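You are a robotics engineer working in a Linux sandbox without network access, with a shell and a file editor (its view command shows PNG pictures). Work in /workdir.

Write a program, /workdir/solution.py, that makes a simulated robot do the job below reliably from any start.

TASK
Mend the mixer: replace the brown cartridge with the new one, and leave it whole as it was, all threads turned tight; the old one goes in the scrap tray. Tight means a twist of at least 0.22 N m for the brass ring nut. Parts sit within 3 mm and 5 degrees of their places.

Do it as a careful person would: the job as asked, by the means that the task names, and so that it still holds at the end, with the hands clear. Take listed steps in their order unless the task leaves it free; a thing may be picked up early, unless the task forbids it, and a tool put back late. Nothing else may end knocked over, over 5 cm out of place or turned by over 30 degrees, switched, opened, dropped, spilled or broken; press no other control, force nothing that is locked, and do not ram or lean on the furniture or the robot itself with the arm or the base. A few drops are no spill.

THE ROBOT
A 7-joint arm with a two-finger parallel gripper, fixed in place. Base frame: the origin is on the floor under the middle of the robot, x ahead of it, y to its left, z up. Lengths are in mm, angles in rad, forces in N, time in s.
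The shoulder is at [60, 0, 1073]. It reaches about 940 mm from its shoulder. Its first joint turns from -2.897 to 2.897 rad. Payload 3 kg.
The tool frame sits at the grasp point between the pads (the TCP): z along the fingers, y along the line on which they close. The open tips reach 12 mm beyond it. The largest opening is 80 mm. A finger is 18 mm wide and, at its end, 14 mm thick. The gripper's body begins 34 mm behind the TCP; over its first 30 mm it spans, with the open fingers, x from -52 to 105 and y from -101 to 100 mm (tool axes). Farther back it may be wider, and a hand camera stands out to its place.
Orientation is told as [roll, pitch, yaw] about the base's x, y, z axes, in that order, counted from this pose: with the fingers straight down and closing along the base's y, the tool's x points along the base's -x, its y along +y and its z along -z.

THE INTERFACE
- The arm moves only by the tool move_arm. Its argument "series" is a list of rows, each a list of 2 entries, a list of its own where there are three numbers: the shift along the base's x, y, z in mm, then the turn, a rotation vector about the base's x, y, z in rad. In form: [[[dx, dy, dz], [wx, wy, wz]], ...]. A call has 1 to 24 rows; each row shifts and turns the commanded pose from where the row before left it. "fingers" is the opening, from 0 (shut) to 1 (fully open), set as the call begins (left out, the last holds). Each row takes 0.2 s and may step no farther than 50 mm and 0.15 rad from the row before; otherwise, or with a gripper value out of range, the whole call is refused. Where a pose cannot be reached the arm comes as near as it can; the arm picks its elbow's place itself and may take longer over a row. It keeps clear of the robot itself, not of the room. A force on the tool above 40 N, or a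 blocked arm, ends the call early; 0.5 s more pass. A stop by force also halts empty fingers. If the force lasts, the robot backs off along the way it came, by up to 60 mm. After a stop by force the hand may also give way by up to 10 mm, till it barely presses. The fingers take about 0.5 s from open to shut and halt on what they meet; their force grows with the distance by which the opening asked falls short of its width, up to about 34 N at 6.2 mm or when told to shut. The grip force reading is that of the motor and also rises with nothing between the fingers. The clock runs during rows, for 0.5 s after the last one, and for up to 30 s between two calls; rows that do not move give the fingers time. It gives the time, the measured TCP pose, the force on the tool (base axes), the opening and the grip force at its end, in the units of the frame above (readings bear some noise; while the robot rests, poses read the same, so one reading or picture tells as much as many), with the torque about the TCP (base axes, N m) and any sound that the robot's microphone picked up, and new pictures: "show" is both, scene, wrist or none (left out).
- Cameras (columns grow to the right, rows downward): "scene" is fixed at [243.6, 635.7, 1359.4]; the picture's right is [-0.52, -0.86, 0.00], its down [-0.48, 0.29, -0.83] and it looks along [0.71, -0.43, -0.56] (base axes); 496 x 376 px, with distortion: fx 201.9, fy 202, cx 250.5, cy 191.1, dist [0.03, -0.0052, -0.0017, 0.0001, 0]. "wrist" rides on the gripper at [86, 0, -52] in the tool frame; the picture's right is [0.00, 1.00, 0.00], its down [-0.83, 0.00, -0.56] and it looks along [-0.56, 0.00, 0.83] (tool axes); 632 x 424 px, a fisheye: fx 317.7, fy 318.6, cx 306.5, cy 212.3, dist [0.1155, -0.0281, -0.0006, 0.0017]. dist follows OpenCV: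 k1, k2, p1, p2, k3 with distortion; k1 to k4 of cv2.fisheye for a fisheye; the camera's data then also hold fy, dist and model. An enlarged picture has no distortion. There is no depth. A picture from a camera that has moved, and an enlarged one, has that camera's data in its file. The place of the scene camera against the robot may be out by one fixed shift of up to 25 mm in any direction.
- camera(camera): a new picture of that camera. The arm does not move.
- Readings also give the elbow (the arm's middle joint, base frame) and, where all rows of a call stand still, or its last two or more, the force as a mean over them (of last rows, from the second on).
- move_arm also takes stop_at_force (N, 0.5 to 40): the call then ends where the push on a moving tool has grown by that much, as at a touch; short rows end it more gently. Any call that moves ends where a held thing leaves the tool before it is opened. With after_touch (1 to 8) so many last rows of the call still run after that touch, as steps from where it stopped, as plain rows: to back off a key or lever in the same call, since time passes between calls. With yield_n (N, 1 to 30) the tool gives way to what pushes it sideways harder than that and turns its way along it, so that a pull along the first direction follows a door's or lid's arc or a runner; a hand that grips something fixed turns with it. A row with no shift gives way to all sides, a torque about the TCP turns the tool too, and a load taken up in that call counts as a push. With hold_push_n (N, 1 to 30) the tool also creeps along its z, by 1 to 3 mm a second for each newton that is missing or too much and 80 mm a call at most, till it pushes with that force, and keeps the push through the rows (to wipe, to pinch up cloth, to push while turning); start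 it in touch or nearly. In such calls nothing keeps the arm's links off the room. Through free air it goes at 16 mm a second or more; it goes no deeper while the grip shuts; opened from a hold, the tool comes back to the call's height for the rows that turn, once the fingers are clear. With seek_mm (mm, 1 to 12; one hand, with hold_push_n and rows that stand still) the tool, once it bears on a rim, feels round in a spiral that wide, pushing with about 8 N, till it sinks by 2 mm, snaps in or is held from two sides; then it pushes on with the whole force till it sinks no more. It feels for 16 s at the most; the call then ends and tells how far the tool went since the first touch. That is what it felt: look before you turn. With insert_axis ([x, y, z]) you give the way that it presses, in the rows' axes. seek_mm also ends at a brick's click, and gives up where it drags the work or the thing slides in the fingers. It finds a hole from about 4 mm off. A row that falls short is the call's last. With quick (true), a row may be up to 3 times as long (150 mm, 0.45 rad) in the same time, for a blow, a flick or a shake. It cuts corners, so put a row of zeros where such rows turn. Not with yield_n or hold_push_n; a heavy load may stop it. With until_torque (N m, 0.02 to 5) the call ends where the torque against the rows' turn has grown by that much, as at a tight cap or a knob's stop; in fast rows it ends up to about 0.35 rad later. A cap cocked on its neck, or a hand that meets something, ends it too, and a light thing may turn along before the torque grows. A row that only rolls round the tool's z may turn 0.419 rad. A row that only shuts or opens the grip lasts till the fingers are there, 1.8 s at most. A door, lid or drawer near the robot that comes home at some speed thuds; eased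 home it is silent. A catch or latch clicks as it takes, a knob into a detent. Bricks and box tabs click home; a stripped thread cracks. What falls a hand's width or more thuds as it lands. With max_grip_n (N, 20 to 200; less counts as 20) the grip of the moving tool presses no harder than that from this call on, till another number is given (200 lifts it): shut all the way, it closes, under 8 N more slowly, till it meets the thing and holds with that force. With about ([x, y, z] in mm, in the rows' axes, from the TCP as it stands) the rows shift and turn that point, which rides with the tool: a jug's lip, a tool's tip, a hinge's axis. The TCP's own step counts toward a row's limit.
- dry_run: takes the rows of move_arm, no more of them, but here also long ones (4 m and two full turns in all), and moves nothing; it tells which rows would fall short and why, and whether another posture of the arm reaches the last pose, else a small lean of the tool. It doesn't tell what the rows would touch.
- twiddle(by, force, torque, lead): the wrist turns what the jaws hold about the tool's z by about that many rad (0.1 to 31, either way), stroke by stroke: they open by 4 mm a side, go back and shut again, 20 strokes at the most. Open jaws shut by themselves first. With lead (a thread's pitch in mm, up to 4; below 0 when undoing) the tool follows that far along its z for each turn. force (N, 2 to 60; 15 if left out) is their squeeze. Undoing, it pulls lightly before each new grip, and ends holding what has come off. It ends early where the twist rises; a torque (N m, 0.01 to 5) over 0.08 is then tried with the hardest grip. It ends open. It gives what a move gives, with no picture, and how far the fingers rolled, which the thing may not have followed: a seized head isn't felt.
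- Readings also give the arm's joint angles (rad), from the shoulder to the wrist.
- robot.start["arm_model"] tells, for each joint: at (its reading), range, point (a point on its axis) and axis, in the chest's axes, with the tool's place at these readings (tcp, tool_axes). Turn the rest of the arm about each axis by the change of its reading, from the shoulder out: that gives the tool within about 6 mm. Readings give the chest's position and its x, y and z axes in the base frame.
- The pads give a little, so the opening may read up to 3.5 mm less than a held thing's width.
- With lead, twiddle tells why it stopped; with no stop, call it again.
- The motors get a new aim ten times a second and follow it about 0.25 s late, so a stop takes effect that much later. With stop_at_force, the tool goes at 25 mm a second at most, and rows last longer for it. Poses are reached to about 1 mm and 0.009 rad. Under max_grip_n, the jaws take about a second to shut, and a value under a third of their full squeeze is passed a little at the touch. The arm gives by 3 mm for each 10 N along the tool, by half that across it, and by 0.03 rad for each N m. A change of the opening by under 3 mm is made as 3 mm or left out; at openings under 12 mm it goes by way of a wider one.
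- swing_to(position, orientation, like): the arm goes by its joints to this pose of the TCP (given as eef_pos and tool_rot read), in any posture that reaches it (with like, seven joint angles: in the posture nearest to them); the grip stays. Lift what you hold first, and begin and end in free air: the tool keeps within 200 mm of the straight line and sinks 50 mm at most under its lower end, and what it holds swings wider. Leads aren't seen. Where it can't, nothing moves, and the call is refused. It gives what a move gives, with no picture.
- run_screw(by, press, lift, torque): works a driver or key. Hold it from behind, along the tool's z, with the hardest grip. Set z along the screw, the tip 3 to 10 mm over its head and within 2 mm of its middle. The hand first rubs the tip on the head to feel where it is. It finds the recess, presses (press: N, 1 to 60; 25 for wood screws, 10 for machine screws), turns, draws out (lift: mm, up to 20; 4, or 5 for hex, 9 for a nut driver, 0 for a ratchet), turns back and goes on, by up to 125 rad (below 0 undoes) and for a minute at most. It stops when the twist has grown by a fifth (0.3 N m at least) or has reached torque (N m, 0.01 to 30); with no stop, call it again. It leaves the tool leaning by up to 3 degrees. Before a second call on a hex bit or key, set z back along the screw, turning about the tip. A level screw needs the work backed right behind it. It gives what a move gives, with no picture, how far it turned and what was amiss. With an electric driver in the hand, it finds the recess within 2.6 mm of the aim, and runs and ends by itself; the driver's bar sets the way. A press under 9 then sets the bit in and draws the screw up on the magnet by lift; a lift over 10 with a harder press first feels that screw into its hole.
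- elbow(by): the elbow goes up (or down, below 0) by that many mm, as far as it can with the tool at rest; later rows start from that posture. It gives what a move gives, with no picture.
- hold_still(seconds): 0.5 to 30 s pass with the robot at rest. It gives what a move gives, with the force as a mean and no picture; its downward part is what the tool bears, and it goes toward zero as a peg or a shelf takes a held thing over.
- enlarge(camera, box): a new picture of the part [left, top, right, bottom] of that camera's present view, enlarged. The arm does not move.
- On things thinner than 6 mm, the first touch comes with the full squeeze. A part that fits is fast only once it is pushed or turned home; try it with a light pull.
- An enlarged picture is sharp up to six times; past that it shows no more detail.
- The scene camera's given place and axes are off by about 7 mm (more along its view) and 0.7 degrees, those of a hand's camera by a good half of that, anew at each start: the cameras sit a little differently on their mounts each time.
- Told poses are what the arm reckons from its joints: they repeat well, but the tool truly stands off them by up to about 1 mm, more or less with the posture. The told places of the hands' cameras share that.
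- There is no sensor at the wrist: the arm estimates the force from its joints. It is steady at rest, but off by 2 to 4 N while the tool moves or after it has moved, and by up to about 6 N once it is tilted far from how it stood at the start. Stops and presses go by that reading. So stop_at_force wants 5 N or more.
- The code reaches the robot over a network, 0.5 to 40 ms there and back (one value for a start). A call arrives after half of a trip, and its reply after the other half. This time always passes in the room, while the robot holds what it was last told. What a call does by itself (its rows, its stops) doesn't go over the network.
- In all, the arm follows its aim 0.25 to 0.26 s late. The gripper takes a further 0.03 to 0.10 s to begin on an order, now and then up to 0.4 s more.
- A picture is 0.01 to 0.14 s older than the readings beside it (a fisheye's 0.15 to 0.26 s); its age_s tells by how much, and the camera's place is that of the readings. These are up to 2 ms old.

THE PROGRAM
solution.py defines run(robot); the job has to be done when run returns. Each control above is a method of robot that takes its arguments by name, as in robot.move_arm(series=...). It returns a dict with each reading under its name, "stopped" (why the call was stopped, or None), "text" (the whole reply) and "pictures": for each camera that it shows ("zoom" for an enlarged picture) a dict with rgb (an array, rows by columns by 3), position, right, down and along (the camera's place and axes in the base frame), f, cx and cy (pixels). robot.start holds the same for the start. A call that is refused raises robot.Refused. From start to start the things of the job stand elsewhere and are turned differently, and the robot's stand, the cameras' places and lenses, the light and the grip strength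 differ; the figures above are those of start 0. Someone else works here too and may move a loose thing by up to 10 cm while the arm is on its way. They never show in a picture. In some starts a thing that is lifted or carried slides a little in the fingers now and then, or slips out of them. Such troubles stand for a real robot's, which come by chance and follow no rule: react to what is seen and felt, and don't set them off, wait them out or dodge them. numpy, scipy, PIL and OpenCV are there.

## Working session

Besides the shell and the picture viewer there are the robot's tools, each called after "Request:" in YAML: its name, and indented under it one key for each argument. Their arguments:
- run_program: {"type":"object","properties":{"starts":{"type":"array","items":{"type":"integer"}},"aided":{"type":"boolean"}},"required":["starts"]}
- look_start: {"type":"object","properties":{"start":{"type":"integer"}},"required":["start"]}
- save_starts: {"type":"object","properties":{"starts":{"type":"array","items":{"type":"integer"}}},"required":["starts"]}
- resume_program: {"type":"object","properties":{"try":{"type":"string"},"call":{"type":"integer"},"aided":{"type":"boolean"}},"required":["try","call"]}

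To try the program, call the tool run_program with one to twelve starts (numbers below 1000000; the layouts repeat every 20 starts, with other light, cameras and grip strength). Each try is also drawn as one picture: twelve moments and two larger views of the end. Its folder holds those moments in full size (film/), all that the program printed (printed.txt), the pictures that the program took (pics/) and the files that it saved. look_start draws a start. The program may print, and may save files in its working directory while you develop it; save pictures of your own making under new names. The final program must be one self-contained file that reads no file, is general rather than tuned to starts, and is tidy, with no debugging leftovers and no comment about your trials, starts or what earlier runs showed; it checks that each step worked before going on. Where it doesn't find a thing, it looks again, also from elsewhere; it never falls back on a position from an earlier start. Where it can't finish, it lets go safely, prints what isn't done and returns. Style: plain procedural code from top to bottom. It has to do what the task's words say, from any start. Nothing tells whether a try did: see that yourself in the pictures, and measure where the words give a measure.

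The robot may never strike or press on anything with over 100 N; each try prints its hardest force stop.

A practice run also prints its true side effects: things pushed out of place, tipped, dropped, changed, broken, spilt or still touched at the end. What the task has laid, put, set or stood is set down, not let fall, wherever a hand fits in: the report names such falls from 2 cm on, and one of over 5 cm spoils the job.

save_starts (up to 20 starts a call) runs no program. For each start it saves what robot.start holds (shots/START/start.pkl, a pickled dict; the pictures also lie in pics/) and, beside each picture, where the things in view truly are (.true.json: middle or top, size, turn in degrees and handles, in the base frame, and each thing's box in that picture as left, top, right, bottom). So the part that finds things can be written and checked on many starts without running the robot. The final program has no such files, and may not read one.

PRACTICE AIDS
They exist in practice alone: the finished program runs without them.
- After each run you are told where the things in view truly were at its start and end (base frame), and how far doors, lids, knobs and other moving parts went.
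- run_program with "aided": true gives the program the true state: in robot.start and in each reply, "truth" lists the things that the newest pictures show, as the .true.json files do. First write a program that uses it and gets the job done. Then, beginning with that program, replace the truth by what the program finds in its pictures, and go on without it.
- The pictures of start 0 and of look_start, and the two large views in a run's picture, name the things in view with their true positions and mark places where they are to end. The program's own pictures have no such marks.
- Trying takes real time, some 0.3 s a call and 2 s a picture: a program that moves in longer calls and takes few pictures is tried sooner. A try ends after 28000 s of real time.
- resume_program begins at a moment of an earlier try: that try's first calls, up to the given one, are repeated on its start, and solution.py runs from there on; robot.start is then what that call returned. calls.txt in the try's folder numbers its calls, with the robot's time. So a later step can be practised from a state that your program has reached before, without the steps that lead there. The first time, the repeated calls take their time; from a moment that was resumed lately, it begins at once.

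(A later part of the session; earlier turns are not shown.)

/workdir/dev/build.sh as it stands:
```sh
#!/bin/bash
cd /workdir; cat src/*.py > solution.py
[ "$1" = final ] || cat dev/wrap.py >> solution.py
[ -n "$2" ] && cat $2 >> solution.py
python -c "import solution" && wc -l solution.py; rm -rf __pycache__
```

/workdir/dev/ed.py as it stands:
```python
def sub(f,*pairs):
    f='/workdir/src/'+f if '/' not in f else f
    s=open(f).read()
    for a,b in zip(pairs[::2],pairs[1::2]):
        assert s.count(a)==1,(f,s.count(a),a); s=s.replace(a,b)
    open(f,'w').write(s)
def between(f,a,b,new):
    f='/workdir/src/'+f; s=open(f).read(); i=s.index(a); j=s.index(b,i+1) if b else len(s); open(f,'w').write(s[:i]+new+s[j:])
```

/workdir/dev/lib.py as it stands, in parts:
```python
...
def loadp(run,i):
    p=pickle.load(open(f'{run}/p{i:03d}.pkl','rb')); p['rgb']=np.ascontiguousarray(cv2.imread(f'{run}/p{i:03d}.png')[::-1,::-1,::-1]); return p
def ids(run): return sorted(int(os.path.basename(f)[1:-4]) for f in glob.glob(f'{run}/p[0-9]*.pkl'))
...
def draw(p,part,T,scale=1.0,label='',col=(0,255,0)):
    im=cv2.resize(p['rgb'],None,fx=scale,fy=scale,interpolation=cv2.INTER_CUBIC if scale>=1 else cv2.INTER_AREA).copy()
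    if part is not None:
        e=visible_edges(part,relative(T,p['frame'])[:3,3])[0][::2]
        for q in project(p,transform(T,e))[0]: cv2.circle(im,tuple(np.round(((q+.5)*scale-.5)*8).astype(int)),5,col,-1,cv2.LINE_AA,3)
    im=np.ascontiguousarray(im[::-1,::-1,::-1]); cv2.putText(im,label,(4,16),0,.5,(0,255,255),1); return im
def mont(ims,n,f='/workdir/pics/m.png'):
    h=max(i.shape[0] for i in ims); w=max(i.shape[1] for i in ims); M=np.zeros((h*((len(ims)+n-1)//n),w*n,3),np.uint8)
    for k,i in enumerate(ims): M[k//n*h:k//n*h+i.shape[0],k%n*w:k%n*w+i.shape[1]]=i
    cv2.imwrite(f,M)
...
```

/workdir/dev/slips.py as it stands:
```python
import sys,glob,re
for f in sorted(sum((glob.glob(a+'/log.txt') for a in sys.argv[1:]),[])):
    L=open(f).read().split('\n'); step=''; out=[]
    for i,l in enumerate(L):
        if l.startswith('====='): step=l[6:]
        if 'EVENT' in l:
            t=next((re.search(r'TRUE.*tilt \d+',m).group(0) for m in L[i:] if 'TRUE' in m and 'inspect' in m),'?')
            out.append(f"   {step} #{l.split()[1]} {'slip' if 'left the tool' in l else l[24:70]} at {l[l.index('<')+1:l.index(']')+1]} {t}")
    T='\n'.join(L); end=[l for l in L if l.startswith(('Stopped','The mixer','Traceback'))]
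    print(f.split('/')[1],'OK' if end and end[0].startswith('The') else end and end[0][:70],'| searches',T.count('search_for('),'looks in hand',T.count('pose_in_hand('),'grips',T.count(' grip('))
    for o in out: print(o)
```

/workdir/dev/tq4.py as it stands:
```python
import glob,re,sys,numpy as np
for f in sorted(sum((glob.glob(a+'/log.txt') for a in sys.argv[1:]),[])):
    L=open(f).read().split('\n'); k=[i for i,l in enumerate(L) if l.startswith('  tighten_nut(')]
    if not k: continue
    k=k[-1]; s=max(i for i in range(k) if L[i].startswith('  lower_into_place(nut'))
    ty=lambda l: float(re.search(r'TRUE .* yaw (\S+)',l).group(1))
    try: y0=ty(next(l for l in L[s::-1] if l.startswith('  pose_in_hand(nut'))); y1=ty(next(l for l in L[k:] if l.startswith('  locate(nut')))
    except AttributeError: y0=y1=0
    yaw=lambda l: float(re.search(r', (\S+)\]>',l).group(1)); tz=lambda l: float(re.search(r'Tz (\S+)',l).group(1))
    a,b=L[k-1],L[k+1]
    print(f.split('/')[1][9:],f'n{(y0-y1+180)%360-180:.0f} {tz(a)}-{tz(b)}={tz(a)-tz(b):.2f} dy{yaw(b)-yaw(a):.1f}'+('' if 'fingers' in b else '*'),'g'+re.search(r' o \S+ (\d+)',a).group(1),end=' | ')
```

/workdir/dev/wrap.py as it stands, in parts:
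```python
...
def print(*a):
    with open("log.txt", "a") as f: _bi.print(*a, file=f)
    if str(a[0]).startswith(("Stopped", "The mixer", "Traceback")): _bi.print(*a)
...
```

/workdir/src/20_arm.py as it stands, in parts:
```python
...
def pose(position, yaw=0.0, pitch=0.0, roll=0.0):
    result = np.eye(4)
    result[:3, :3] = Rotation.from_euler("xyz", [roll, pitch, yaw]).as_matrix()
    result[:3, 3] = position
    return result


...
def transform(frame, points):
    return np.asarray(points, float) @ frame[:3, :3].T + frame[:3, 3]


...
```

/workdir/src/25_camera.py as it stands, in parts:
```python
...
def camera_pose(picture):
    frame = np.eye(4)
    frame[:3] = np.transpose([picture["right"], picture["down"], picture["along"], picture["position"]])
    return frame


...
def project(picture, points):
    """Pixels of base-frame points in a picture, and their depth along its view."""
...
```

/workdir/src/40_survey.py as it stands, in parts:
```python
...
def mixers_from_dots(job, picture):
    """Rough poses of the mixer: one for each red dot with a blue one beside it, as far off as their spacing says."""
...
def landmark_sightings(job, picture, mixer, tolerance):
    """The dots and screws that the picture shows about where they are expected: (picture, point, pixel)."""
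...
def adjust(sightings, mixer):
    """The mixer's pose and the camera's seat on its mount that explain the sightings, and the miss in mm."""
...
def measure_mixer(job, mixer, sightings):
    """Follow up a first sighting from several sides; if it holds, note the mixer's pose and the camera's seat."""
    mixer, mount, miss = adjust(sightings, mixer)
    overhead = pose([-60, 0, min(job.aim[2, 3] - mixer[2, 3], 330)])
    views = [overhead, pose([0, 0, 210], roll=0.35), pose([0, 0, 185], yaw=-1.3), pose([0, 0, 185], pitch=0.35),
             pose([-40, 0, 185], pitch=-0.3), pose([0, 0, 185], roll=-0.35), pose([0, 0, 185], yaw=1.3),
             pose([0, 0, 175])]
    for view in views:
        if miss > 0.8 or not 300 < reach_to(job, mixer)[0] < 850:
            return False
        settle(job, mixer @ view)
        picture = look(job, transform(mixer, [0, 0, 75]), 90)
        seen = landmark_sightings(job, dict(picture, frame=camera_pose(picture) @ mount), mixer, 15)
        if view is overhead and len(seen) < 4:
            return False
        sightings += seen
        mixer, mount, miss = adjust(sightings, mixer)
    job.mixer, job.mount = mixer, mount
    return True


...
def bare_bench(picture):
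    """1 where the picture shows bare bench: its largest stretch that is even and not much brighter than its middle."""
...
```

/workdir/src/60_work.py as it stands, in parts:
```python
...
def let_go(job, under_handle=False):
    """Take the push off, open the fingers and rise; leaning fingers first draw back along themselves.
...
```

Request:
run_program:
  starts: [90,91,92,93,94,95,96,97,98,99,100,101]
  aided: true

```text
start 90: the program ran to its end; ended at 667 s after 372 calls; force stops 0; side effects: none; picture: runs/037_start90/film.png
truly, at the start (base frame, mm): cartridge middle [472.0, 125.0, 774.0], turned -96.0 degrees; chrome dome middle [627.0, -150.0, 830.0], turned -90.0 degrees; chrome lever middle [599.0, -150.0, 864.0], turned -90.0 degrees; scrap tray top [611.0, -376.0, 744.0], turned -85.0 degrees
truly, at the end (base frame, mm): chrome dome middle [627.0, -150.0, 830.0], turned -90.0 degrees; chrome lever middle [599.0, -150.0, 864.0], turned -90.0 degrees; brown cartridge middle [613.0, -376.0, 778.0], turned -124.0 degrees; scrap tray top [611.0, -376.0, 744.0], turned -85.0 degrees; tap leaflet middle [873.0, -243.0, 873.0], turned -83.0 degrees; scrap tray middle [611.0, -376.0, 753.0], turned -85.0 degrees
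The mixer is mended and the old cartridge is in the scrap tray.

start 91: the program ran to its end; ended at 683 s after 404 calls; force stops 0; side effects: none; picture: runs/037_start91/film.png
truly, at the start (base frame, mm): cartridge middle [291.0, 324.0, 774.0], turned -35.0 degrees; chrome dome middle [479.0, 337.0, 830.0], turned -45.0 degrees; chrome lever middle [459.0, 318.0, 864.0], turned -45.0 degrees; scrap tray top [558.0, 179.0, 744.0], turned -51.0 degrees
truly, at the end (base frame, mm): chrome dome middle [479.0, 337.0, 830.0], turned -45.0 degrees; chrome lever middle [459.0, 317.0, 864.0], turned -45.0 degrees; brown cartridge middle [560.0, 179.0, 778.0], turned -70.0 degrees; scrap tray top [558.0, 179.0, 744.0], turned -51.0 degrees; tap leaflet middle [574.0, 567.0, 873.0], turned -24.0 degrees; scrap tray middle [558.0, 179.0, 753.0], turned -51.0 degrees
The mixer is mended and the old cartridge is in the scrap tray.

start 92: the program ran to its end; ended at 687 s after 382 calls; force stops 0; side effects: none; picture: runs/037_start92/film.png
truly, at the start (base frame, mm): cartridge middle [633.0, -64.0, 774.0], turned -168.0 degrees; chrome dome middle [677.0, -300.0, 830.0], turned -90.0 degrees; chrome lever middle [649.0, -300.0, 864.0], turned -90.0 degrees; scrap tray top [729.0, -514.0, 744.0], turned -110.0 degrees
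truly, at the end (base frame, mm): chrome dome middle [677.0, -300.0, 830.0], turned -56.0 degrees; chrome lever middle [649.0, -300.0, 864.0], turned -90.0 degrees; brown cartridge middle [709.0, -499.0, 778.0], turned -130.0 degrees; scrap tray top [729.0, -514.0, 744.0], turned -110.0 degrees; scrap tray middle [729.0, -514.0, 753.0], turned -110.0 degrees; tap leaflet middle [963.0, -349.0, 873.0], turned -85.0 degrees
The mixer is mended and the old cartridge is in the scrap tray.

start 93: the program ran to its end; ended at 649 s after 356 calls; force stops 0; side effects: none; picture: runs/037_start93/film.png
truly, at the start (base frame, mm): cartridge middle [428.0, 503.0, 774.0], turned -136.0 degrees; chrome dome middle [549.0, 267.0, 830.0], turned -45.0 degrees; chrome lever middle [530.0, 247.0, 864.0], turned -45.0 degrees; scrap tray top [638.0, 95.0, 744.0], turned -74.0 degrees
truly, at the end (base frame, mm): chrome dome middle [549.0, 267.0, 830.0], turned -44.0 degrees; chrome lever middle [530.0, 247.0, 864.0], turned -45.0 degrees; brown cartridge middle [641.0, 95.0, 778.0], turned -81.0 degrees; scrap tray top [638.0, 95.0, 744.0], turned -74.0 degrees; scrap tray middle [638.0, 95.0, 753.0], turned -74.0 degrees; tap leaflet middle [812.0, 357.0, 873.0], turned -55.0 degrees
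The mixer is mended and the old cartridge is in the scrap tray.

start 94: the program ran to its end; ended at 683 s after 394 calls; force stops 0; side effects: none; picture: runs/037_start94/film.png
truly, at the start (base frame, mm): cartridge middle [469.0, 107.0, 774.0], turned 127.0 degrees; chrome dome middle [514.0, 231.0, 830.0], turned -45.0 degrees; chrome lever middle [494.0, 212.0, 864.0], turned -45.0 degrees; scrap tray top [649.0, 124.0, 744.0], turned -43.0 degrees
truly, at the end (base frame, mm): chrome dome middle [514.0, 231.0, 830.0], turned -45.0 degrees; chrome lever middle [494.0, 212.0, 864.0], turned -45.0 degrees; brown cartridge middle [650.0, 122.0, 778.0], turned -78.0 degrees; scrap tray top [649.0, 124.0, 744.0], turned -43.0 degrees; scrap tray middle [649.0, 124.0, 753.0], turned -43.0 degrees; tap leaflet middle [691.0, 418.0, 873.0], turned -26.0 degrees
The mixer is mended and the old cartridge is in the scrap tray.

start 95: the program ran to its end; ended at 783 s after 427 calls; force stops 0; side effects: none; picture: runs/037_start95/film.png
truly, at the start (base frame, mm): cartridge middle [348.0, 468.0, 774.0], turned 98.0 degrees; chrome dome middle [300.0, 577.0, 830.0], turned 0.0 degrees; chrome lever middle [300.0, 549.0, 864.0], turned 0.0 degrees; scrap tray top [476.0, 584.0, 744.0], turned -9.0 degrees
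truly, at the end (base frame, mm): chrome dome middle [300.0, 577.0, 830.0], turned 1.0 degrees; chrome lever middle [300.0, 549.0, 864.0], turned 0.0 degrees; brown cartridge middle [476.0, 585.0, 778.0], turned -36.0 degrees; scrap tray top [476.0, 584.0, 744.0], turned -9.0 degrees; scrap tray middle [476.0, 584.0, 753.0], turned -9.0 degrees; tap leaflet middle [317.0, 909.0, 873.0], turned 7.0 degrees
The mixer is mended and the old cartridge is in the scrap tray.

start 96: the program ran to its end; ended at 688 s after 391 calls; force stops 0; side effects: none; picture: runs/037_start96/film.png
truly, at the start (base frame, mm): cartridge middle [564.0, 456.0, 774.0], turned 92.0 degrees; chrome dome middle [691.0, 338.0, 830.0], turned -45.0 degrees; chrome lever middle [671.0, 318.0, 864.0], turned -45.0 degrees; scrap tray top [801.0, 202.0, 744.0], turned -35.0 degrees
truly, at the end (base frame, mm): chrome dome middle [691.0, 338.0, 830.0], turned -44.0 degrees; chrome lever middle [671.0, 318.0, 864.0], turned -45.0 degrees; brown cartridge middle [803.0, 202.0, 778.0], turned -75.0 degrees; scrap tray top [801.0, 202.0, 744.0], turned -35.0 degrees; tap leaflet middle [908.0, 453.0, 873.0], turned -31.0 degrees; scrap tray middle [801.0, 202.0, 753.0], turned -35.0 degrees
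The mixer is mended and the old cartridge is in the scrap tray.

start 97: the program ran to its end; ended at 686 s after 394 calls; force stops 0; side effects: none; picture: runs/037_start97/film.png
truly, at the start (base frame, mm): cartridge middle [578.0, 429.0, 774.0], turned -22.0 degrees; chrome dome middle [655.0, 302.0, 830.0], turned -45.0 degrees; chrome lever middle [636.0, 282.0, 864.0], turned -45.0 degrees; scrap tray top [804.0, 159.0, 744.0], turned -58.0 degrees
truly, at the end (base frame, mm): chrome dome middle [655.0, 302.0, 830.0], turned -45.0 degrees; chrome lever middle [636.0, 282.0, 864.0], turned -45.0 degrees; brown cartridge middle [805.0, 159.0, 778.0], turned -78.0 degrees; scrap tray top [804.0, 159.0, 744.0], turned -58.0 degrees; tap leaflet middle [889.0, 350.0, 873.0], turned -49.0 degrees; scrap tray middle [804.0, 159.0, 753.0], turned -58.0 degrees
The mixer is mended and the old cartridge is in the scrap tray.

start 98: the program ran to its end; ended at 649 s after 354 calls; force stops 0; side effects: none; picture: runs/037_start98/film.png
truly, at the start (base frame, mm): cartridge middle [455.0, 462.0, 774.0], turned -179.0 degrees; chrome dome middle [585.0, 373.0, 830.0], turned -45.0 degrees; chrome lever middle [565.0, 353.0, 864.0], turned -45.0 degrees; scrap tray top [749.0, 235.0, 744.0], turned -62.0 degrees
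truly, at the end (base frame, mm): chrome dome middle [585.0, 373.0, 830.0], turned -45.0 degrees; chrome lever middle [565.0, 353.0, 864.0], turned -45.0 degrees; brown cartridge middle [751.0, 235.0, 778.0], turned -71.0 degrees; scrap tray top [749.0, 235.0, 744.0], turned -62.0 degrees; scrap tray middle [749.0, 235.0, 753.0], turned -62.0 degrees; tap leaflet middle [747.0, 604.0, 873.0], turned -53.0 degrees
The mixer is mended and the old cartridge is in the scrap tray.

start 99: the program ran to its end; ended at 705 s after 409 calls; force stops 0; side effects: none; picture: runs/037_start99/film.png
truly, at the start (base frame, mm): cartridge middle [387.0, 262.0, 774.0], turned 140.0 degrees; chrome dome middle [514.0, 231.0, 830.0], turned -45.0 degrees; chrome lever middle [494.0, 211.0, 864.0], turned -45.0 degrees; scrap tray top [691.0, 144.0, 744.0], turned -51.0 degrees
truly, at the end (base frame, mm): chrome dome middle [514.0, 231.0, 830.0], turned -45.0 degrees; chrome lever middle [494.0, 211.0, 864.0], turned -45.0 degrees; brown cartridge middle [692.0, 144.0, 778.0], turned -77.0 degrees; scrap tray top [691.0, 144.0, 744.0], turned -51.0 degrees; scrap tray middle [691.0, 144.0, 753.0], turned -51.0 degrees; tap leaflet middle [726.0, 458.0, 873.0], turned -61.0 degrees
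The mixer is mended and the old cartridge is in the scrap tray.

start 100: the program ran to its end; ended at 628 s after 343 calls; force stops 0; side effects: none; picture: runs/037_start100/film.png
truly, at the start (base frame, mm): cartridge middle [514.0, 381.0, 774.0], turned -85.0 degrees; chrome dome middle [655.0, 373.0, 830.0], turned -45.0 degrees; chrome lever middle [636.0, 353.0, 864.0], turned -45.0 degrees; scrap tray top [665.0, 218.0, 744.0], turned -16.0 degrees
truly, at the end (base frame, mm): chrome dome middle [655.0, 373.0, 830.0], turned -45.0 degrees; chrome lever middle [636.0, 353.0, 864.0], turned -45.0 degrees; brown cartridge middle [667.0, 220.0, 778.0], turned -70.0 degrees; scrap tray top [665.0, 218.0, 744.0], turned -16.0 degrees; scrap tray middle [665.0, 218.0, 753.0], turned -16.0 degrees; tap leaflet middle [718.0, 629.0, 873.0], turned -43.0 degrees
The mixer is mended and the old cartridge is in the scrap tray.

start 101: the program ran to its end; ended at 32 s after 28 calls; force stops 0; side effects: none; picture: runs/037_start101/film.png
truly, at the start (base frame, mm): cartridge middle [436.0, 407.0, 774.0], turned -101.0 degrees; chrome dome middle [585.0, 443.0, 830.0], turned -45.0 degrees; chrome lever middle [565.0, 424.0, 864.0], turned -45.0 degrees; scrap tray top [609.0, 277.0, 744.0], turned -11.0 degrees
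truly, at the end (base frame, mm): cartridge middle [436.0, 407.0, 774.0], turned -101.0 degrees; chrome dome middle [585.0, 443.0, 830.0], turned -45.0 degrees; chrome lever middle [565.0, 424.0, 864.0], turned -45.0 degrees; scrap tray top [609.0, 277.0, 744.0], turned -11.0 degrees; scrap tray middle [609.0, 277.0, 753.0], turned -11.0 degrees; tap leaflet middle [661.0, 633.0, 873.0], turned -32.0 degrees
Traceback (most recent call last):
  File "solution.py", line 1316, in run
    step(job, name)
    ~~~~^^^^^^^^^^^
  File "solution.py", line 1374, in g
    t = _tm.process_time(); r = f(*a, **k)
                                ~^^^^^^^^^
  File "solution.py", line 1246, in survey
    map_bench(job)
    ~~~~~~~~~^^^^^
  File "solution.py", line 1374, in g
    t = _tm.process_time(); r = f(*a, **k)
                                ~^^^^^^^^^
  File "solution.py", line 594, in map_bench
    job.table = cv2.fillConvexPoly(0 * job.bare, cv2.convexHull(cv2.findNonZero(job.bare)), 1)
                                                 ~~~~~~~~~~~~~~^^^^^^^^^^^^^^^^^^^^^^^^^^^
cv2.error: OpenCV(4.12.0) /io/opencv/modules/imgproc/src/convhull.cpp:143: error: (-215:Assertion failed) total >= 0 && (depth == CV_32F || depth == CV_32S) in function 'convexHull'


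Stopped because OpenCV(4.12.0) /io/opencv/modules/imgproc/src/convhull.cpp:143: error: (-215:Assertion failed) total >= 0 && (depth == CV_32F || depth == CV_32S) in function 'convexHull'
. Not done: survey the bench, take off the lever, take off the dome, take off the ring, take off the nut, scrap the old cartridge, put on the new cartridge, put on the nut, put on the ring, put on the dome, put on the lever.
```

```bash
cd /workdir && export OMP_NUM_THREADS=1; python dev/slips.py 'runs/037*' | cut -c1-170; python dev/tq4.py 'runs/037_start9*' ; echo; grep -h "finish_nut" runs/037*/log.txt | awk '{printf "%s ", $3}'; echo; cat > /tmp/t.py <<'EOF'
exec(open('/workdir/dev/lib.py').read())
run='runs/037_start101'; ims=[]
for i in ids(run)[-3:]:
    p=loadp(run,i); b=bare_bench(p)
    ims+=[draw(p,None,None,0.8,str(i)), draw(dict(p,rgb=np.dstack([b*255]*3)),None,None,0.8)]
    image = np.log(cv2.GaussianBlur(p["rgb"].astype(np.float32), (0, 0), 1.5).mean(2) + 10); print(np.median(np.hypot(*np.gradient(image))))
mont(ims,2,'/tmp/m.png')
EOF
python /tmp/t.py
```

```text
037_start100 OK | searches 0 looks in hand 10 grips 10
037_start101 Traceback (most recent call last): | searches 0 looks in hand 0 grips 0
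037_start90 OK | searches 1 looks in hand 10 grips 11
037_start91 OK | searches 0 looks in hand 10 grips 10
037_start92 OK | searches 2 looks in hand 10 grips 12
   put_on dome #312 slip at [38.6, 86.5, 164.6] TRUE [72.8, 145.4, 0.0] yaw 2 tilt 0
037_start93 OK | searches 1 looks in hand 10 grips 11
037_start94 OK | searches 0 looks in hand 10 grips 10
037_start95 OK | searches 1 looks in hand 10 grips 13
   put_on nut #196 slip at [48.3, 240.6, 104.7] TRUE [49.1, 183.1, 0.8] yaw -135 tilt 180
037_start96 OK | searches 0 looks in hand 10 grips 10
037_start97 OK | searches 0 looks in hand 10 grips 10
037_start98 OK | searches 0 looks in hand 11 grips 10
037_start99 OK | searches 0 looks in hand 10 grips 10

0.54 0.02 0.43 0.00 0.03 0.00 -0.07 0.21 0.66 0.67 0.52 0.03 0.00 -0.04 0.10 0.67 0.24 0.54 0.04 0.03 0.34 0.43 0.03 0.02 0.04 -0.04 0.83 0.01 0.74 0.00 0.03 0.00 0.03 0.04 0.02 0.54 
0.005608652
0.0060744714
0.005756096Traceback (most recent call last):
  File "/workdir/dev/tq4.py", line 11, in <module>
    print(f.split('/')[1][9:],f'n{(y0-y1+180)%360-180:.0f} {tz(a)}-{tz(b)}={tz(a)-tz(b):.2f} dy{yaw(b)-yaw(a):.1f}'+('' if 'fingers' in b else '*'),'g'+re.search(r' o \S+ (\d+)',a).group(1),end=' | ')
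                                                            ~~^^^
  File "/workdir/dev/tq4.py", line 9, in <lambda>
    yaw=lambda l: float(re.search(r', (\S+)\]>',l).group(1)); tz=lambda l: float(re.search(r'Tz (\S+)',l).group(1))
                                                                                 ^^^^^^^^^^^^^^^^^^^^^^^^^^^^^^
AttributeError: 'NoneType' object has no attribute 'group'
```

View /tmp/m.png

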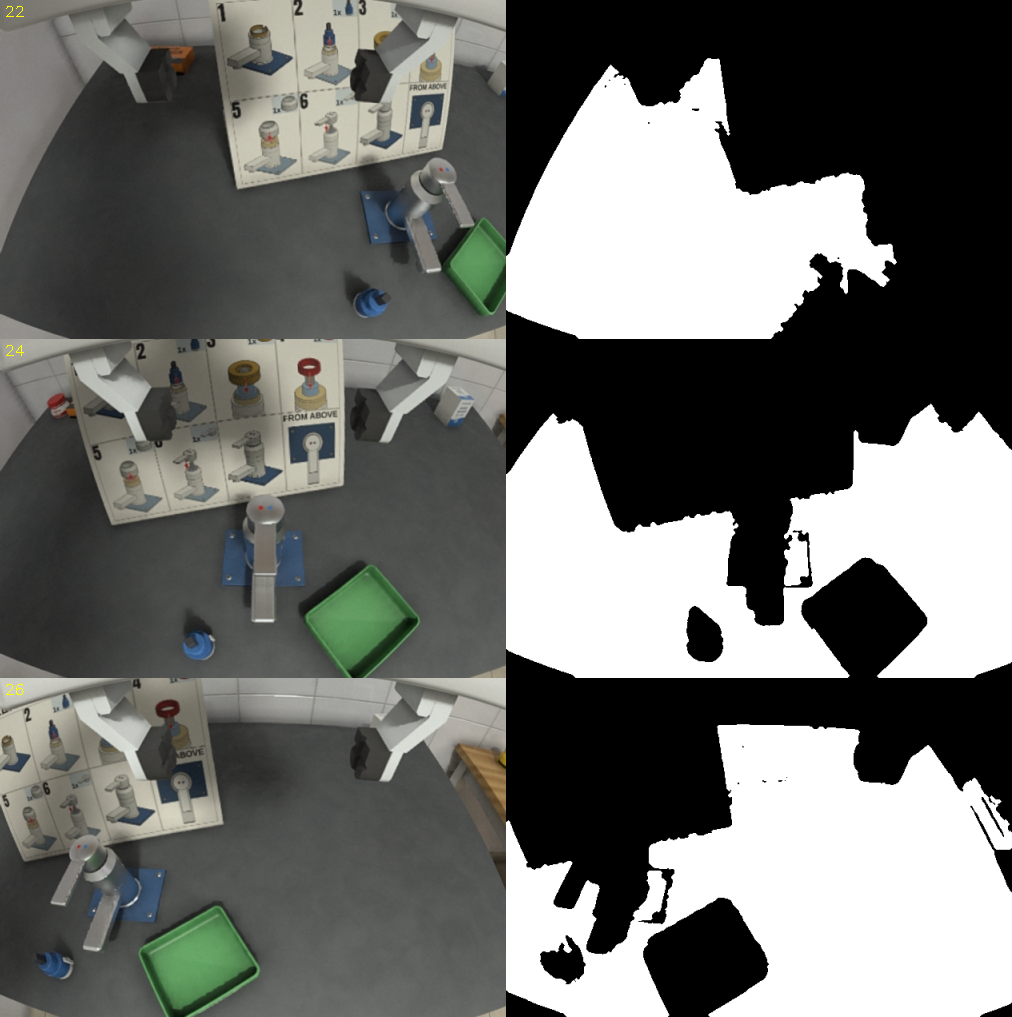

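```bash
cd /workdir && export OMP_NUM_THREADS=1; head -34 runs/037_start101/log.txt | cut -c1-200
```

```text
===== survey bench
      #1 t2.2 d[-36.8, -123.4, -89.2] w0.74 {'fingers': 1.0} <[340.5, 256.1, 1057.7] [0.0, 0.3, 42.6]> F [0.1, 1.5, 1.6] Tz -0.11 o 79.9 0.0  
      #3 t3.3 d[-0.1, 0.4, 0.3] w-0.00  <[340.6, 256.3, 1057.9] [0.1, -0.4, 42.6]> F [0.4, 0.0, 0.7] Tz -0.09 o 79.9 0.0  
    adjust 6 [587.27 443.72 731.99] 44.9 <[0.0, -0.0, 0.0] [0.0, -0.2, -0.1]> 0.074
      #5 t5.5 d[204.2, 145.1, 0.0] w0.04  <[544.9, 402.0, 1058.1] [-0.1, 0.0, 44.4]> F [0.0, -0.4, -0.2] Tz -0.18 o 79.9 0.1  
    adjust 12 [589.47 452.5  727.94] 44.96 <[5.2, 0.8, 7.1] [-0.3, -0.2, -0.2]> 0.132
      #7 t7.4 d[44.6, 50.5, -120.2] w0.01  <[589.3, 452.0, 938.1] [20.2, 0.1, 45.3]> F [0.5, 0.0, 1.1] Tz -0.15 o 79.9 0.1  
    adjust 17 [654.51 517.03 741.15] 45.64 <[4.1, 84.7, 48.6] [-0.1, 0.2, -0.7]> 0.085
      #9 t10.7 d[65.2, 65.0, -12.0] w-1.29  <[654.3, 517.0, 925.6] [0.1, 0.0, -28.8]> F [-0.3, 0.7, 2.7] Tz -0.1 o 79.9 0.0  
    adjust 18 [652.16 518.88 741.11] 45.61 <[6.9, 83.8, 48.8] [-0.2, 0.2, -0.7]> 0.1
      #11 t12.3 d[-2.1, 1.9, 0.5] w1.30  <[651.5, 515.3, 925.5] [-0.2, 7.0, -2.3]> F [-1.3, 1.7, 0.8] Tz -0.11 o 79.9 0.1  ['out of reach, approached as far as the arm can: row 5 (row 5: the arm is st
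    adjust 18 [652.16 518.88 741.11] 45.61 <[6.9, 83.8, 48.8] [-0.2, 0.2, -0.7]> 0.1
      #13 t15.1 d[-27.3, -25.0, 0.6] w0.84  <[623.7, 491.1, 926.7] [-0.2, -17.3, 45.7]> F [0.9, 0.5, 1.7] Tz -0.04 o 79.9 0.0  
    adjust 21 [652.24 518.88 741.53] 45.61 <[7.1, 84.1, 48.5] [-0.2, 0.2, -0.7]> 0.109
      #15 t17.1 d[28.5, 27.8, -0.2] w-0.05  <[652.4, 519.0, 926.1] [-19.8, 0.0, 45.6]> F [-0.4, 0.1, 1.9] Tz -0.06 o 79.9 0.0  
    adjust 23 [651.96 518.87 740.39] 45.68 <[6.8, 83.3, 49.3] [-0.2, 0.2, -0.7]> 0.161
      #17 t20.4 d[-0.4, -0.1, -0.7] w1.30  <[652.5, 518.7, 925.4] [-0.2, 0.3, 120.0]> F [0.5, 1.1, 2.1] Tz -0.13 o 79.9 0.0  
    adjust 23 [651.96 518.87 740.39] 45.68 <[6.8, 83.3, 49.3] [-0.2, 0.2, -0.7]> 0.161
      #19 t23.6 d[-0.5, 0.2, -10.0] w-1.30  <[652.1, 519.2, 915.6] [0.1, -0.1, 45.7]> F [-1.8, 0.3, 1.1] Tz -0.05 o 79.9 0.0  
    adjust 25 [651.95 518.79 740.44] 45.69 <[6.7, 83.3, 49.4] [-0.2, 0.2, -0.7]> 0.135
  measure_mixer(<[-89.7, -6.3, -13.9] [0.0, 0.0, -2.4]>, ((., [0.0, 5.0, 135.2], [332.77, 365.81]), (., [0.0, -5.0, 135.2], [314.5, 366.0]), (., [34.0, 50.0, 6.0], [410.0, 218.5]))) -> True [#20 cpu 1
  find_mixer() -> None [#20 cpu 1.8]
   mixer [651.95 518.79 740.44] 45.69 mount <[6.7, 83.3, 49.4] [-0.2, 0.2, -0.7]>  TRUE [-101.0, -5.0, 73.6] yaw -1 tilt 0
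      #21 t26.5 d[-272.8, 35.2, 124.8] w-0.00  <[-166.0, 219.3, 300.3] [0.1, -0.1, 0.0]> F [0.7, 0.2, 1.2] Tz -0.08 o 79.9 0.0  
      #23 t28.8 d[157.6, -152.5, -0.3] w-0.00  <[-165.2, 0.2, 299.8] [-0.2, 0.2, 0.1]> F [-0.9, 0.0, 1.5] Tz 0.04 o 79.9 0.0  
      #25 t31.1 d[157.7, -153.7, 0.2] w-0.00  <[-166.0, -219.6, 299.9] [0.2, -0.1, 0.1]> F [0.1, -0.8, 0.4] Tz -0.11 o 79.9 0.0  
Traceback (most recent call last):
  File "solution.py", line 1316, in run
    step(job, name)
    ~~~~^^^^^^^^^^^
  File "solution.py", line 1374, in g
    t = _tm.process_time(); r = f(*a, **k)
                                ~^^^^^^^^^
  File "solution.py", line 1246, in survey
```

```bash
cd /workdir && export OMP_NUM_THREADS=1; cat > dev/t_cal.py <<'EOF'
exec(open('/workdir/dev/lib.py').read())
run=sys.argv[1]; ims=[]
for i in ids(run)[1:4]:
    p=loadp(run,i); t=p['truth']['chrome dome']; M=pose([*t['centre'][:2],740],np.radians(45))
    job=SimpleNamespace(white_balance=p['wb'])
    S=landmark_sightings(job,p,M,20); print(i,p.get('age_s'),round(p['f']),p['rgb'].shape)
    for _,pt,px in S:
        e,d=project(p,transform(M,pt)); print('   ',pt,((e-px)*d/p['f']).round(1),px.round())
    im=p['rgb'].copy()
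    for _,pt,px in S: cv2.circle(im,tuple(np.round(px).astype(int)),12,(0,255,0),1)
    ims.append(draw(dict(p,rgb=im),None,None,0.75,str(i)))
mont(ims,3,'/tmp/m.png')
EOF
python dev/t_cal.py runs/037_start101
```

```text
4 0.183 793 (632, 632, 3)
    [  0.    5.  135.2] [-0.3  6. ] [333. 366.]
    [  0.   -5.  135.2] [-0.7  6.2] [314. 366.]
    [34. 50.  6.] [-0.2  4.3] [410. 218.]
    [ 34. -50.   6.] [-1.7  4.8] [266. 222.]
    [-34.  50.   6.] [-0.6  3.6] [409. 147.]
    [-34. -50.   6.] [-1.6  4. ] [253. 152.]
6 0.19 1130 (632, 632, 3)
    [  0.    5.  135.2] [0.5 0.4] [343. 441.]
    [  0.   -5.  135.2] [0.3 0.4] [303. 442.]
    [34. 50.  6.] [ 0.6 -0.4] [463. 335.]
    [ 34. -50.   6.] [-1.  -0.1] [186. 337.]
    [-34.  50.   6.] [ 0.6 -1.3] [476. 145.]
    [-34. -50.   6.] [-1.  -1.1] [170. 149.]
8 0.179 600 (632, 632, 3)
    [  0.    5.  135.2] [0.1 1.5] [405. 427.]
    [  0.   -5.  135.2] [-0.4  1.5] [363. 435.]
    [ 34. -50.   6.] [-2.8  0.9] [210. 357.]
    [-34.  50.   6.] [-0.3 -1.4] [437. 163.]
    [-34. -50.   6.] [-3.4 -1.2] [158. 182.]
```

View /tmp/m.png

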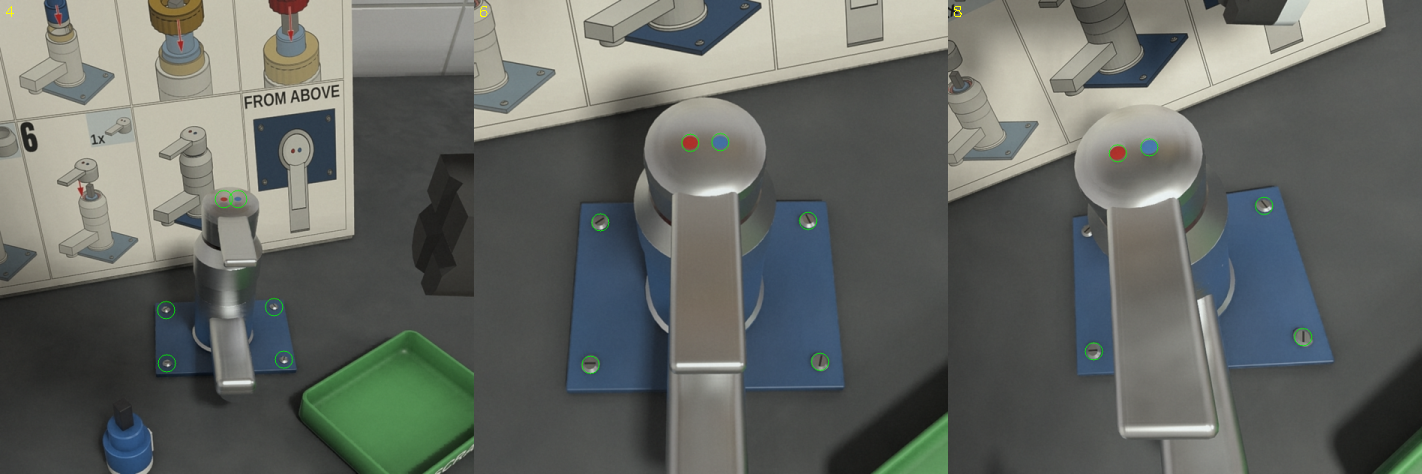

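```bash
cd /workdir && export OMP_NUM_THREADS=1; python - <<'EOF'
exec(open('dev/ed.py').read())
between('40_survey.py','def adjust(','def measure_mixer(','''def adjust(sightings, mixer):
    """The mixer's pose and the camera's seat on its mount that explain the sightings, and the miss in mm."""
    def misses(x):
        place, mount, result = mixer @ pose(x[:3], x[3]), pose(x[4:7], *x[7:]), []
        for picture, point, pixel in sightings:
            expected, depth = project(dict(picture, frame=camera_pose(picture) @ mount), transform(place, point))
            result.append((expected - pixel) * depth / picture["f"])
        return np.ravel(result)

    def costs(x, fair_miss):
        return np.r_[fair_miss * np.arcsinh(misses(x) / fair_miss), 0.2 * x[4:] / [4, 4, 6, 0.01, 0.01, 0.01]]

    x = np.zeros(10)
    for fair_miss in (10, 0.3):
        x = least_squares(costs, x, x_scale="jac", args=[fair_miss]).x
    return mixer @ pose(x[:3], x[3]), pose(x[4:7], *x[7:]), np.median(abs(misses(x)))


''')
EOF
cat > dev/t_cal2.py <<'EOF'
exec(open('/workdir/dev/lib.py').read())
import re
R=[]
for run in sorted(sum((glob.glob(a) for a in sys.argv[1:]),[])):
    L=open(run+'/log.txt').read(); m=re.search(r'find_mixer\(\) -> None \[#(\d+)',L)
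    if not m: continue
    last=int(m.group(1)); P=[loadp(run,i) for i in ids(run) if last-16<=i<=last]
    job=SimpleNamespace(white_balance=P[0]['wb']); S=None
    for M in mixers_from_dots(job,P[0]):
        S=landmark_sightings(job,P[0],M,25)
        if len(S)>=4: break
    M,mount,miss=adjust(S,M); worst=0; path=[]; n=[len(S)]; wm=miss
    for p in P[1:]:
        seen=landmark_sightings(job,dict(p,frame=camera_pose(p)@mount),M,15); S+=seen; n.append(len(seen))
        M,mount,miss=adjust(S,M); path.append(M[:3,3]); wm=max(wm,miss)
    old=np.array(re.search(r'mixer \[(.*?)\]',L).group(1).split(),float); t=P[-1]['truth'].get('chrome dome')
    T=np.r_[t['centre'][:2],740] if t else old
    R.append(np.r_[np.linalg.norm((M[:3,3]-T)[:2]),abs(M[2,3]-740),np.linalg.norm((old-T)[:2]),abs(old[2]-740),np.linalg.norm(M[:3,3]-old),np.linalg.norm(np.array(path)-M[:3,3],axis=1).max(),np.linalg.norm(mount[:3,3]),len(S),min(n),miss,wm])
    if R[-1][4]>1 or R[-1][5]>12 or len(S)<36: print(run,R[-1].round(1),n,flush=True)
R=np.array(R); np.set_printoptions(suppress=True,linewidth=150); print(len(R),'xy z oldxy oldz change wander mount n minn miss worstmiss'); print(np.percentile(R,[0,50,90,100],axis=0).round(2))
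EOF
(python dev/t_cal2.py 'runs/02[2378]*' 'runs/031*' > /tmp/c1.txt 2>&1 &); python dev/t_cal2.py 'runs/03[567]*' 'runs/030*' 'runs/026*'; sleep 20; cat /tmp/c1.txt
```

```text
Traceback (most recent call last):
  File "/workdir/dev/t_cal2.py", line 5, in <module>
    L=open(run+'/log.txt').read(); m=re.search(r'find_mixer\(\) -> None \[#(\d+)',L)
      ~~~~^^^^^^^^^^^^^^^^
FileNotFoundError: [Errno 2] No such file or directory: 'runs/026_start40/log.txt'
```

```bash
cd /workdir && export OMP_NUM_THREADS=1; timeout 560 python dev/t_cal2.py 'runs/03[0567]*'; cat /tmp/c1.txt
```

```text
runs/037_start101 [5.000e-01 7.000e-01 1.011e+02 4.000e-01 1.009e+02 1.020e+01 6.800e+00
 3.000e+01 2.000e+00 1.000e-01 2.000e-01] [6, 6, 5, 2, 2, 3, 2, 2, 2]
42 xy z oldxy oldz change wander mount n minn miss worstmiss
[[  0.12   0.01   0.11   0.01   0.     1.64   2.15  30.     2.     0.08   0.08]
 [  0.61   0.39   0.63   0.39   0.01   4.4    4.65  47.5    4.     0.11   0.12]
 [  1.05   0.71   1.25   0.74   0.04   9.56   8.5   49.     4.     0.14   0.16]
 [  1.57   1.15 101.13   1.11 100.87  11.61  12.49  50.     4.     0.22   0.28]]
40 xy z oldxy oldz change wander mount n minn miss worstmiss
[[ 0.23  0.    0.23  0.    0.    1.04  0.53 46.    4.    0.08  0.08]
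 [ 0.62  0.23  0.62  0.24  0.01  4.6   3.87 47.5   4.    0.1   0.12]
 [ 1.28  0.6   1.28  0.59  0.01  7.81  8.4  48.1   4.    0.13  0.14]
 [ 1.97  0.82  1.97  0.82  0.06 11.67 12.35 49.    4.    0.16  0.16]]
```

```bash
cd /workdir && python - <<'EOF'
exec(open('dev/ed.py').read())
sub('40_survey.py','''    job.mixer, job.mount = mixer, mount
    return True
''','''    if len(sightings) < 4 * len(views):
        return False
    job.mixer, job.mount = mixer, mount
    return True
''')
EOF
dev/build.sh dev; cp -r src dev/keep/src_038
```

```text
1419 solution.py
```

Request:
run_program:
  starts: [101,102,103,104,105,106,107,108,109,110,111,112]
  aided: true

```text
start 101: the program ran to its end; ended at 1713 s after 708 calls; force stops 0; side effects: none; picture: runs/038_start101/film.png
truly, at the start (base frame, mm): cartridge middle [436.0, 407.0, 774.0], turned -101.0 degrees; chrome dome middle [585.0, 443.0, 830.0], turned -45.0 degrees; chrome lever middle [565.0, 424.0, 864.0], turned -45.0 degrees; scrap tray top [609.0, 277.0, 744.0], turned -11.0 degrees
truly, at the end (base frame, mm): chrome dome middle [585.0, 443.0, 830.0], turned -45.0 degrees; chrome lever middle [565.0, 424.0, 864.0], turned -45.0 degrees; brown cartridge middle [610.0, 277.0, 778.0], turned -63.0 degrees; scrap tray top [609.0, 277.0, 744.0], turned -11.0 degrees; tap leaflet middle [661.0, 633.0, 873.0], turned -32.0 degrees; scrap tray middle [609.0, 277.0, 753.0], turned -11.0 degrees
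The mixer is mended and the old cartridge is in the scrap tray.

start 102: the program ran to its end; ended at 794 s after 426 calls; force stops 0; side effects: none; picture: runs/038_start102/film.png
truly, at the start (base frame, mm): cartridge middle [326.0, 290.0, 774.0], turned 60.0 degrees; chrome dome middle [479.0, 267.0, 830.0], turned -45.0 degrees; chrome lever middle [459.0, 247.0, 864.0], turned -45.0 degrees; scrap tray top [503.0, 86.0, 744.0], turned -53.0 degrees; scrap tray middle [503.0, 86.0, 753.0], turned -53.0 degrees; tap leaflet middle [637.0, 426.0, 873.0], turned -24.0 degrees
truly, at the end (base frame, mm): chrome dome middle [479.0, 267.0, 830.0], turned -45.0 degrees; chrome lever middle [459.0, 247.0, 864.0], turned -45.0 degrees; brown cartridge middle [513.0, 64.0, 762.0], turned 49.0 degrees; scrap tray top [504.0, 86.0, 744.0], turned -53.0 degrees; tap leaflet middle [637.0, 426.0, 873.0], turned -24.0 degrees; scrap tray middle [504.0, 86.0, 753.0], turned -53.0 degrees
The mixer is mended and the old cartridge is in the scrap tray.

start 103: the program ran to its end; ended at 649 s after 347 calls; force stops 1, the hardest at 40 N; side effects: none; picture: runs/038_start103/film.png
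truly, at the start (base frame, mm): cartridge middle [379.0, 354.0, 774.0], turned 153.0 degrees; chrome dome middle [549.0, 337.0, 830.0], turned -45.0 degrees; chrome lever middle [530.0, 318.0, 864.0], turned -45.0 degrees; scrap tray top [701.0, 146.0, 744.0], turned -63.0 degrees
truly, at the end (base frame, mm): chrome dome middle [549.0, 337.0, 830.0], turned -45.0 degrees; chrome lever middle [529.0, 318.0, 864.0], turned -46.0 degrees; brown cartridge middle [704.0, 146.0, 778.0], turned -77.0 degrees; scrap tray top [701.0, 146.0, 744.0], turned -63.0 degrees; tap leaflet middle [760.0, 474.0, 873.0], turned -41.0 degrees; scrap tray middle [701.0, 146.0, 753.0], turned -63.0 degrees
The mixer is mended and the old cartridge is in the scrap tray.

start 104: the program ran to its end; ended at 715 s after 395 calls; force stops 0; side effects: none; picture: runs/038_start104/film.png
truly, at the start (base frame, mm): cartridge middle [355.0, 514.0, 774.0], turned 137.0 degrees; chrome dome middle [549.0, 408.0, 830.0], turned -45.0 degrees; chrome lever middle [530.0, 388.0, 864.0], turned -45.0 degrees; scrap tray top [592.0, 220.0, 744.0], turned -59.0 degrees; scrap tray middle [592.0, 220.0, 753.0], turned -59.0 degrees
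truly, at the end (base frame, mm): chrome dome middle [549.0, 408.0, 830.0], turned -45.0 degrees; chrome lever middle [530.0, 388.0, 864.0], turned -45.0 degrees; brown cartridge middle [595.0, 220.0, 778.0], turned -68.0 degrees; scrap tray top [592.0, 220.0, 744.0], turned -59.0 degrees; tap leaflet middle [763.0, 459.0, 873.0], turned -54.0 degrees; scrap tray middle [592.0, 220.0, 753.0], turned -59.0 degrees
The mixer is mended and the old cartridge is in the scrap tray.

start 105: the program ran to its end; ended at 679 s after 375 calls; force stops 0; side effects: none; picture: runs/038_start105/film.png
truly, at the start (base frame, mm): cartridge middle [470.0, 498.0, 774.0], turned -85.0 degrees; chrome dome middle [620.0, 408.0, 830.0], turned -45.0 degrees; chrome lever middle [600.0, 388.0, 864.0], turned -45.0 degrees; scrap tray top [755.0, 310.0, 744.0], turned -75.0 degrees
truly, at the end (base frame, mm): chrome dome middle [620.0, 408.0, 830.0], turned -45.0 degrees; chrome lever middle [600.0, 388.0, 864.0], turned -45.0 degrees; brown cartridge middle [757.0, 311.0, 778.0], turned -66.0 degrees; scrap tray top [755.0, 310.0, 744.0], turned -75.0 degrees; scrap tray middle [755.0, 310.0, 753.0], turned -75.0 degrees; tap leaflet middle [737.0, 621.0, 873.0], turned -44.0 degrees
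The mixer is mended and the old cartridge is in the scrap tray.

start 106: the program ran to its end; ended at 681 s after 380 calls; force stops 0; side effects: none; picture: runs/038_start106/film.png
truly, at the start (base frame, mm): cartridge middle [437.0, 560.0, 774.0], turned 28.0 degrees; chrome dome middle [549.0, 408.0, 830.0], turned -45.0 degrees; chrome lever middle [530.0, 388.0, 864.0], turned -45.0 degrees; scrap tray top [619.0, 257.0, 744.0], turned -24.0 degrees
truly, at the end (base frame, mm): chrome dome middle [549.0, 408.0, 830.0], turned -46.0 degrees; chrome lever middle [530.0, 388.0, 864.0], turned -45.0 degrees; brown cartridge middle [621.0, 259.0, 778.0], turned -65.0 degrees; scrap tray top [619.0, 257.0, 744.0], turned -24.0 degrees; scrap tray middle [619.0, 257.0, 753.0], turned -24.0 degrees; tap leaflet middle [698.0, 608.0, 873.0], turned -52.0 degrees
The mixer is mended and the old cartridge is in the scrap tray.

start 107: the program ran to its end; ended at 671 s after 198 calls; force stops 0; side effects: none; picture: runs/038_start107/film.png
truly, at the start (base frame, mm): cartridge middle [511.0, 275.0, 774.0], turned 14.0 degrees; chrome dome middle [655.0, 302.0, 830.0], turned -45.0 degrees; chrome lever middle [636.0, 282.0, 864.0], turned -45.0 degrees; scrap tray top [683.0, 165.0, 744.0], turned -80.0 degrees; scrap tray middle [683.0, 165.0, 753.0], turned -80.0 degrees
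truly, at the end (base frame, mm): cartridge middle [511.0, 275.0, 774.0], turned 14.0 degrees; red limit ring middle [655.0, 302.0, 837.0], turned -45.0 degrees; brass ring nut middle [655.0, 302.0, 824.0], turned -45.0 degrees; chrome dome middle [655.0, 302.0, 830.0], turned -45.0 degrees; chrome lever middle [946.0, 266.0, 751.0], turned 129.0 degrees; brown cartridge middle [656.0, 303.0, 832.0], turned -45.0 degrees; scrap tray top [683.0, 165.0, 744.0], turned -80.0 degrees; scrap tray middle [683.0, 165.0, 753.0], turned -80.0 degrees; tap leaflet middle [874.0, 482.0, 873.0], turned -31.0 degrees
Stopped because the lever was not found. Not done: take off the lever, take off the dome, take off the ring, take off the nut, scrap the old cartridge, put on the new cartridge, put on the nut, put on the ring, put on the dome, put on the lever.

start 108: the program ran to its end; ended at 693 s after 388 calls; force stops 0; side effects: none; picture: runs/038_start108/film.png
truly, at the start (base frame, mm): cartridge middle [522.0, 395.0, 774.0], turned 125.0 degrees; chrome dome middle [655.0, 373.0, 830.0], turned -45.0 degrees; chrome lever middle [636.0, 353.0, 864.0], turned -45.0 degrees; scrap tray top [749.0, 248.0, 744.0], turned -58.0 degrees
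truly, at the end (base frame, mm): chrome dome middle [655.0, 373.0, 830.0], turned -45.0 degrees; chrome lever middle [636.0, 353.0, 864.0], turned -45.0 degrees; brown cartridge middle [752.0, 248.0, 778.0], turned -70.0 degrees; scrap tray top [749.0, 248.0, 744.0], turned -58.0 degrees; scrap tray middle [749.0, 248.0, 753.0], turned -58.0 degrees; tap leaflet middle [881.0, 551.0, 873.0], turned -36.0 degrees
The mixer is mended and the old cartridge is in the scrap tray.

start 109: the program ran to its end; ended at 714 s after 405 calls; force stops 0; side effects: none; picture: runs/038_start109/film.png
truly, at the start (base frame, mm): cartridge middle [498.0, 403.0, 774.0], turned -18.0 degrees; chrome dome middle [691.0, 267.0, 830.0], turned -45.0 degrees; chrome lever middle [671.0, 247.0, 864.0], turned -45.0 degrees; scrap tray top [793.0, 9.0, 744.0], turned -41.0 degrees
truly, at the end (base frame, mm): chrome dome middle [691.0, 267.0, 830.0], turned -45.0 degrees; chrome lever middle [671.0, 247.0, 864.0], turned -45.0 degrees; brown cartridge middle [792.0, 9.0, 778.0], turned -89.0 degrees; scrap tray top [793.0, 9.0, 744.0], turned -41.0 degrees; scrap tray middle [793.0, 9.0, 753.0], turned -41.0 degrees; tap leaflet middle [1009.0, 420.0, 873.0], turned -38.0 degrees
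The mixer is mended and the old cartridge is in the scrap tray.

start 110: the program ran to its end; ended at 744 s after 438 calls; force stops 0; side effects: none; picture: runs/038_start110/film.png
truly, at the start (base frame, mm): cartridge middle [472.0, 125.0, 774.0], turned -96.0 degrees; chrome dome middle [627.0, -150.0, 830.0], turned -90.0 degrees; chrome lever middle [599.0, -150.0, 864.0], turned -90.0 degrees; scrap tray top [611.0, -376.0, 744.0], turned -85.0 degrees
truly, at the end (base frame, mm): chrome dome middle [627.0, -150.0, 830.0], turned -90.0 degrees; chrome lever middle [599.0, -150.0, 864.0], turned -90.0 degrees; brown cartridge middle [612.0, -378.0, 778.0], turned -124.0 degrees; scrap tray top [611.0, -376.0, 744.0], turned -85.0 degrees; tap leaflet middle [873.0, -243.0, 873.0], turned -83.0 degrees; scrap tray middle [611.0, -376.0, 753.0], turned -85.0 degrees
The mixer is mended and the old cartridge is in the scrap tray.

start 111: the program ran to its end; ended at 643 s after 342 calls; force stops 0; side effects: none; picture: runs/038_start111/film.png
truly, at the start (base frame, mm): cartridge middle [291.0, 324.0, 774.0], turned -35.0 degrees; chrome dome middle [479.0, 337.0, 830.0], turned -45.0 degrees; chrome lever middle [459.0, 318.0, 864.0], turned -45.0 degrees; scrap tray top [558.0, 179.0, 744.0], turned -51.0 degrees; tap leaflet middle [574.0, 567.0, 873.0], turned -24.0 degrees; scrap tray middle [558.0, 179.0, 753.0], turned -51.0 degrees
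truly, at the end (base frame, mm): chrome dome middle [479.0, 337.0, 830.0], turned -45.0 degrees; chrome lever middle [459.0, 317.0, 864.0], turned -45.0 degrees; brown cartridge middle [560.0, 179.0, 778.0], turned -71.0 degrees; scrap tray top [558.0, 179.0, 744.0], turned -51.0 degrees; tap leaflet middle [574.0, 567.0, 873.0], turned -24.0 degrees; scrap tray middle [558.0, 179.0, 753.0], turned -51.0 degrees
The mixer is mended and the old cartridge is in the scrap tray.

start 112: the program ran to its end; ended at 750 s after 447 calls; force stops 0; side effects: none; picture: runs/038_start112/film.png
truly, at the start (base frame, mm): cartridge middle [633.0, -64.0, 774.0], turned -168.0 degrees; chrome dome middle [677.0, -300.0, 830.0], turned -90.0 degrees; chrome lever middle [649.0, -300.0, 864.0], turned -90.0 degrees; scrap tray top [729.0, -513.0, 744.0], turned -110.0 degrees
truly, at the end (base frame, mm): chrome dome middle [677.0, -300.0, 830.0], turned -90.0 degrees; chrome lever middle [649.0, -300.0, 864.0], turned -90.0 degrees; brown cartridge middle [709.0, -498.0, 778.0], turned -127.0 degrees; scrap tray top [729.0, -513.0, 744.0], turned -110.0 degrees; scrap tray middle [729.0, -513.0, 753.0], turned -110.0 degrees; tap leaflet middle [963.0, -349.0, 873.0], turned -85.0 degrees
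The mixer is mended and the old cartridge is in the scrap tray.
```

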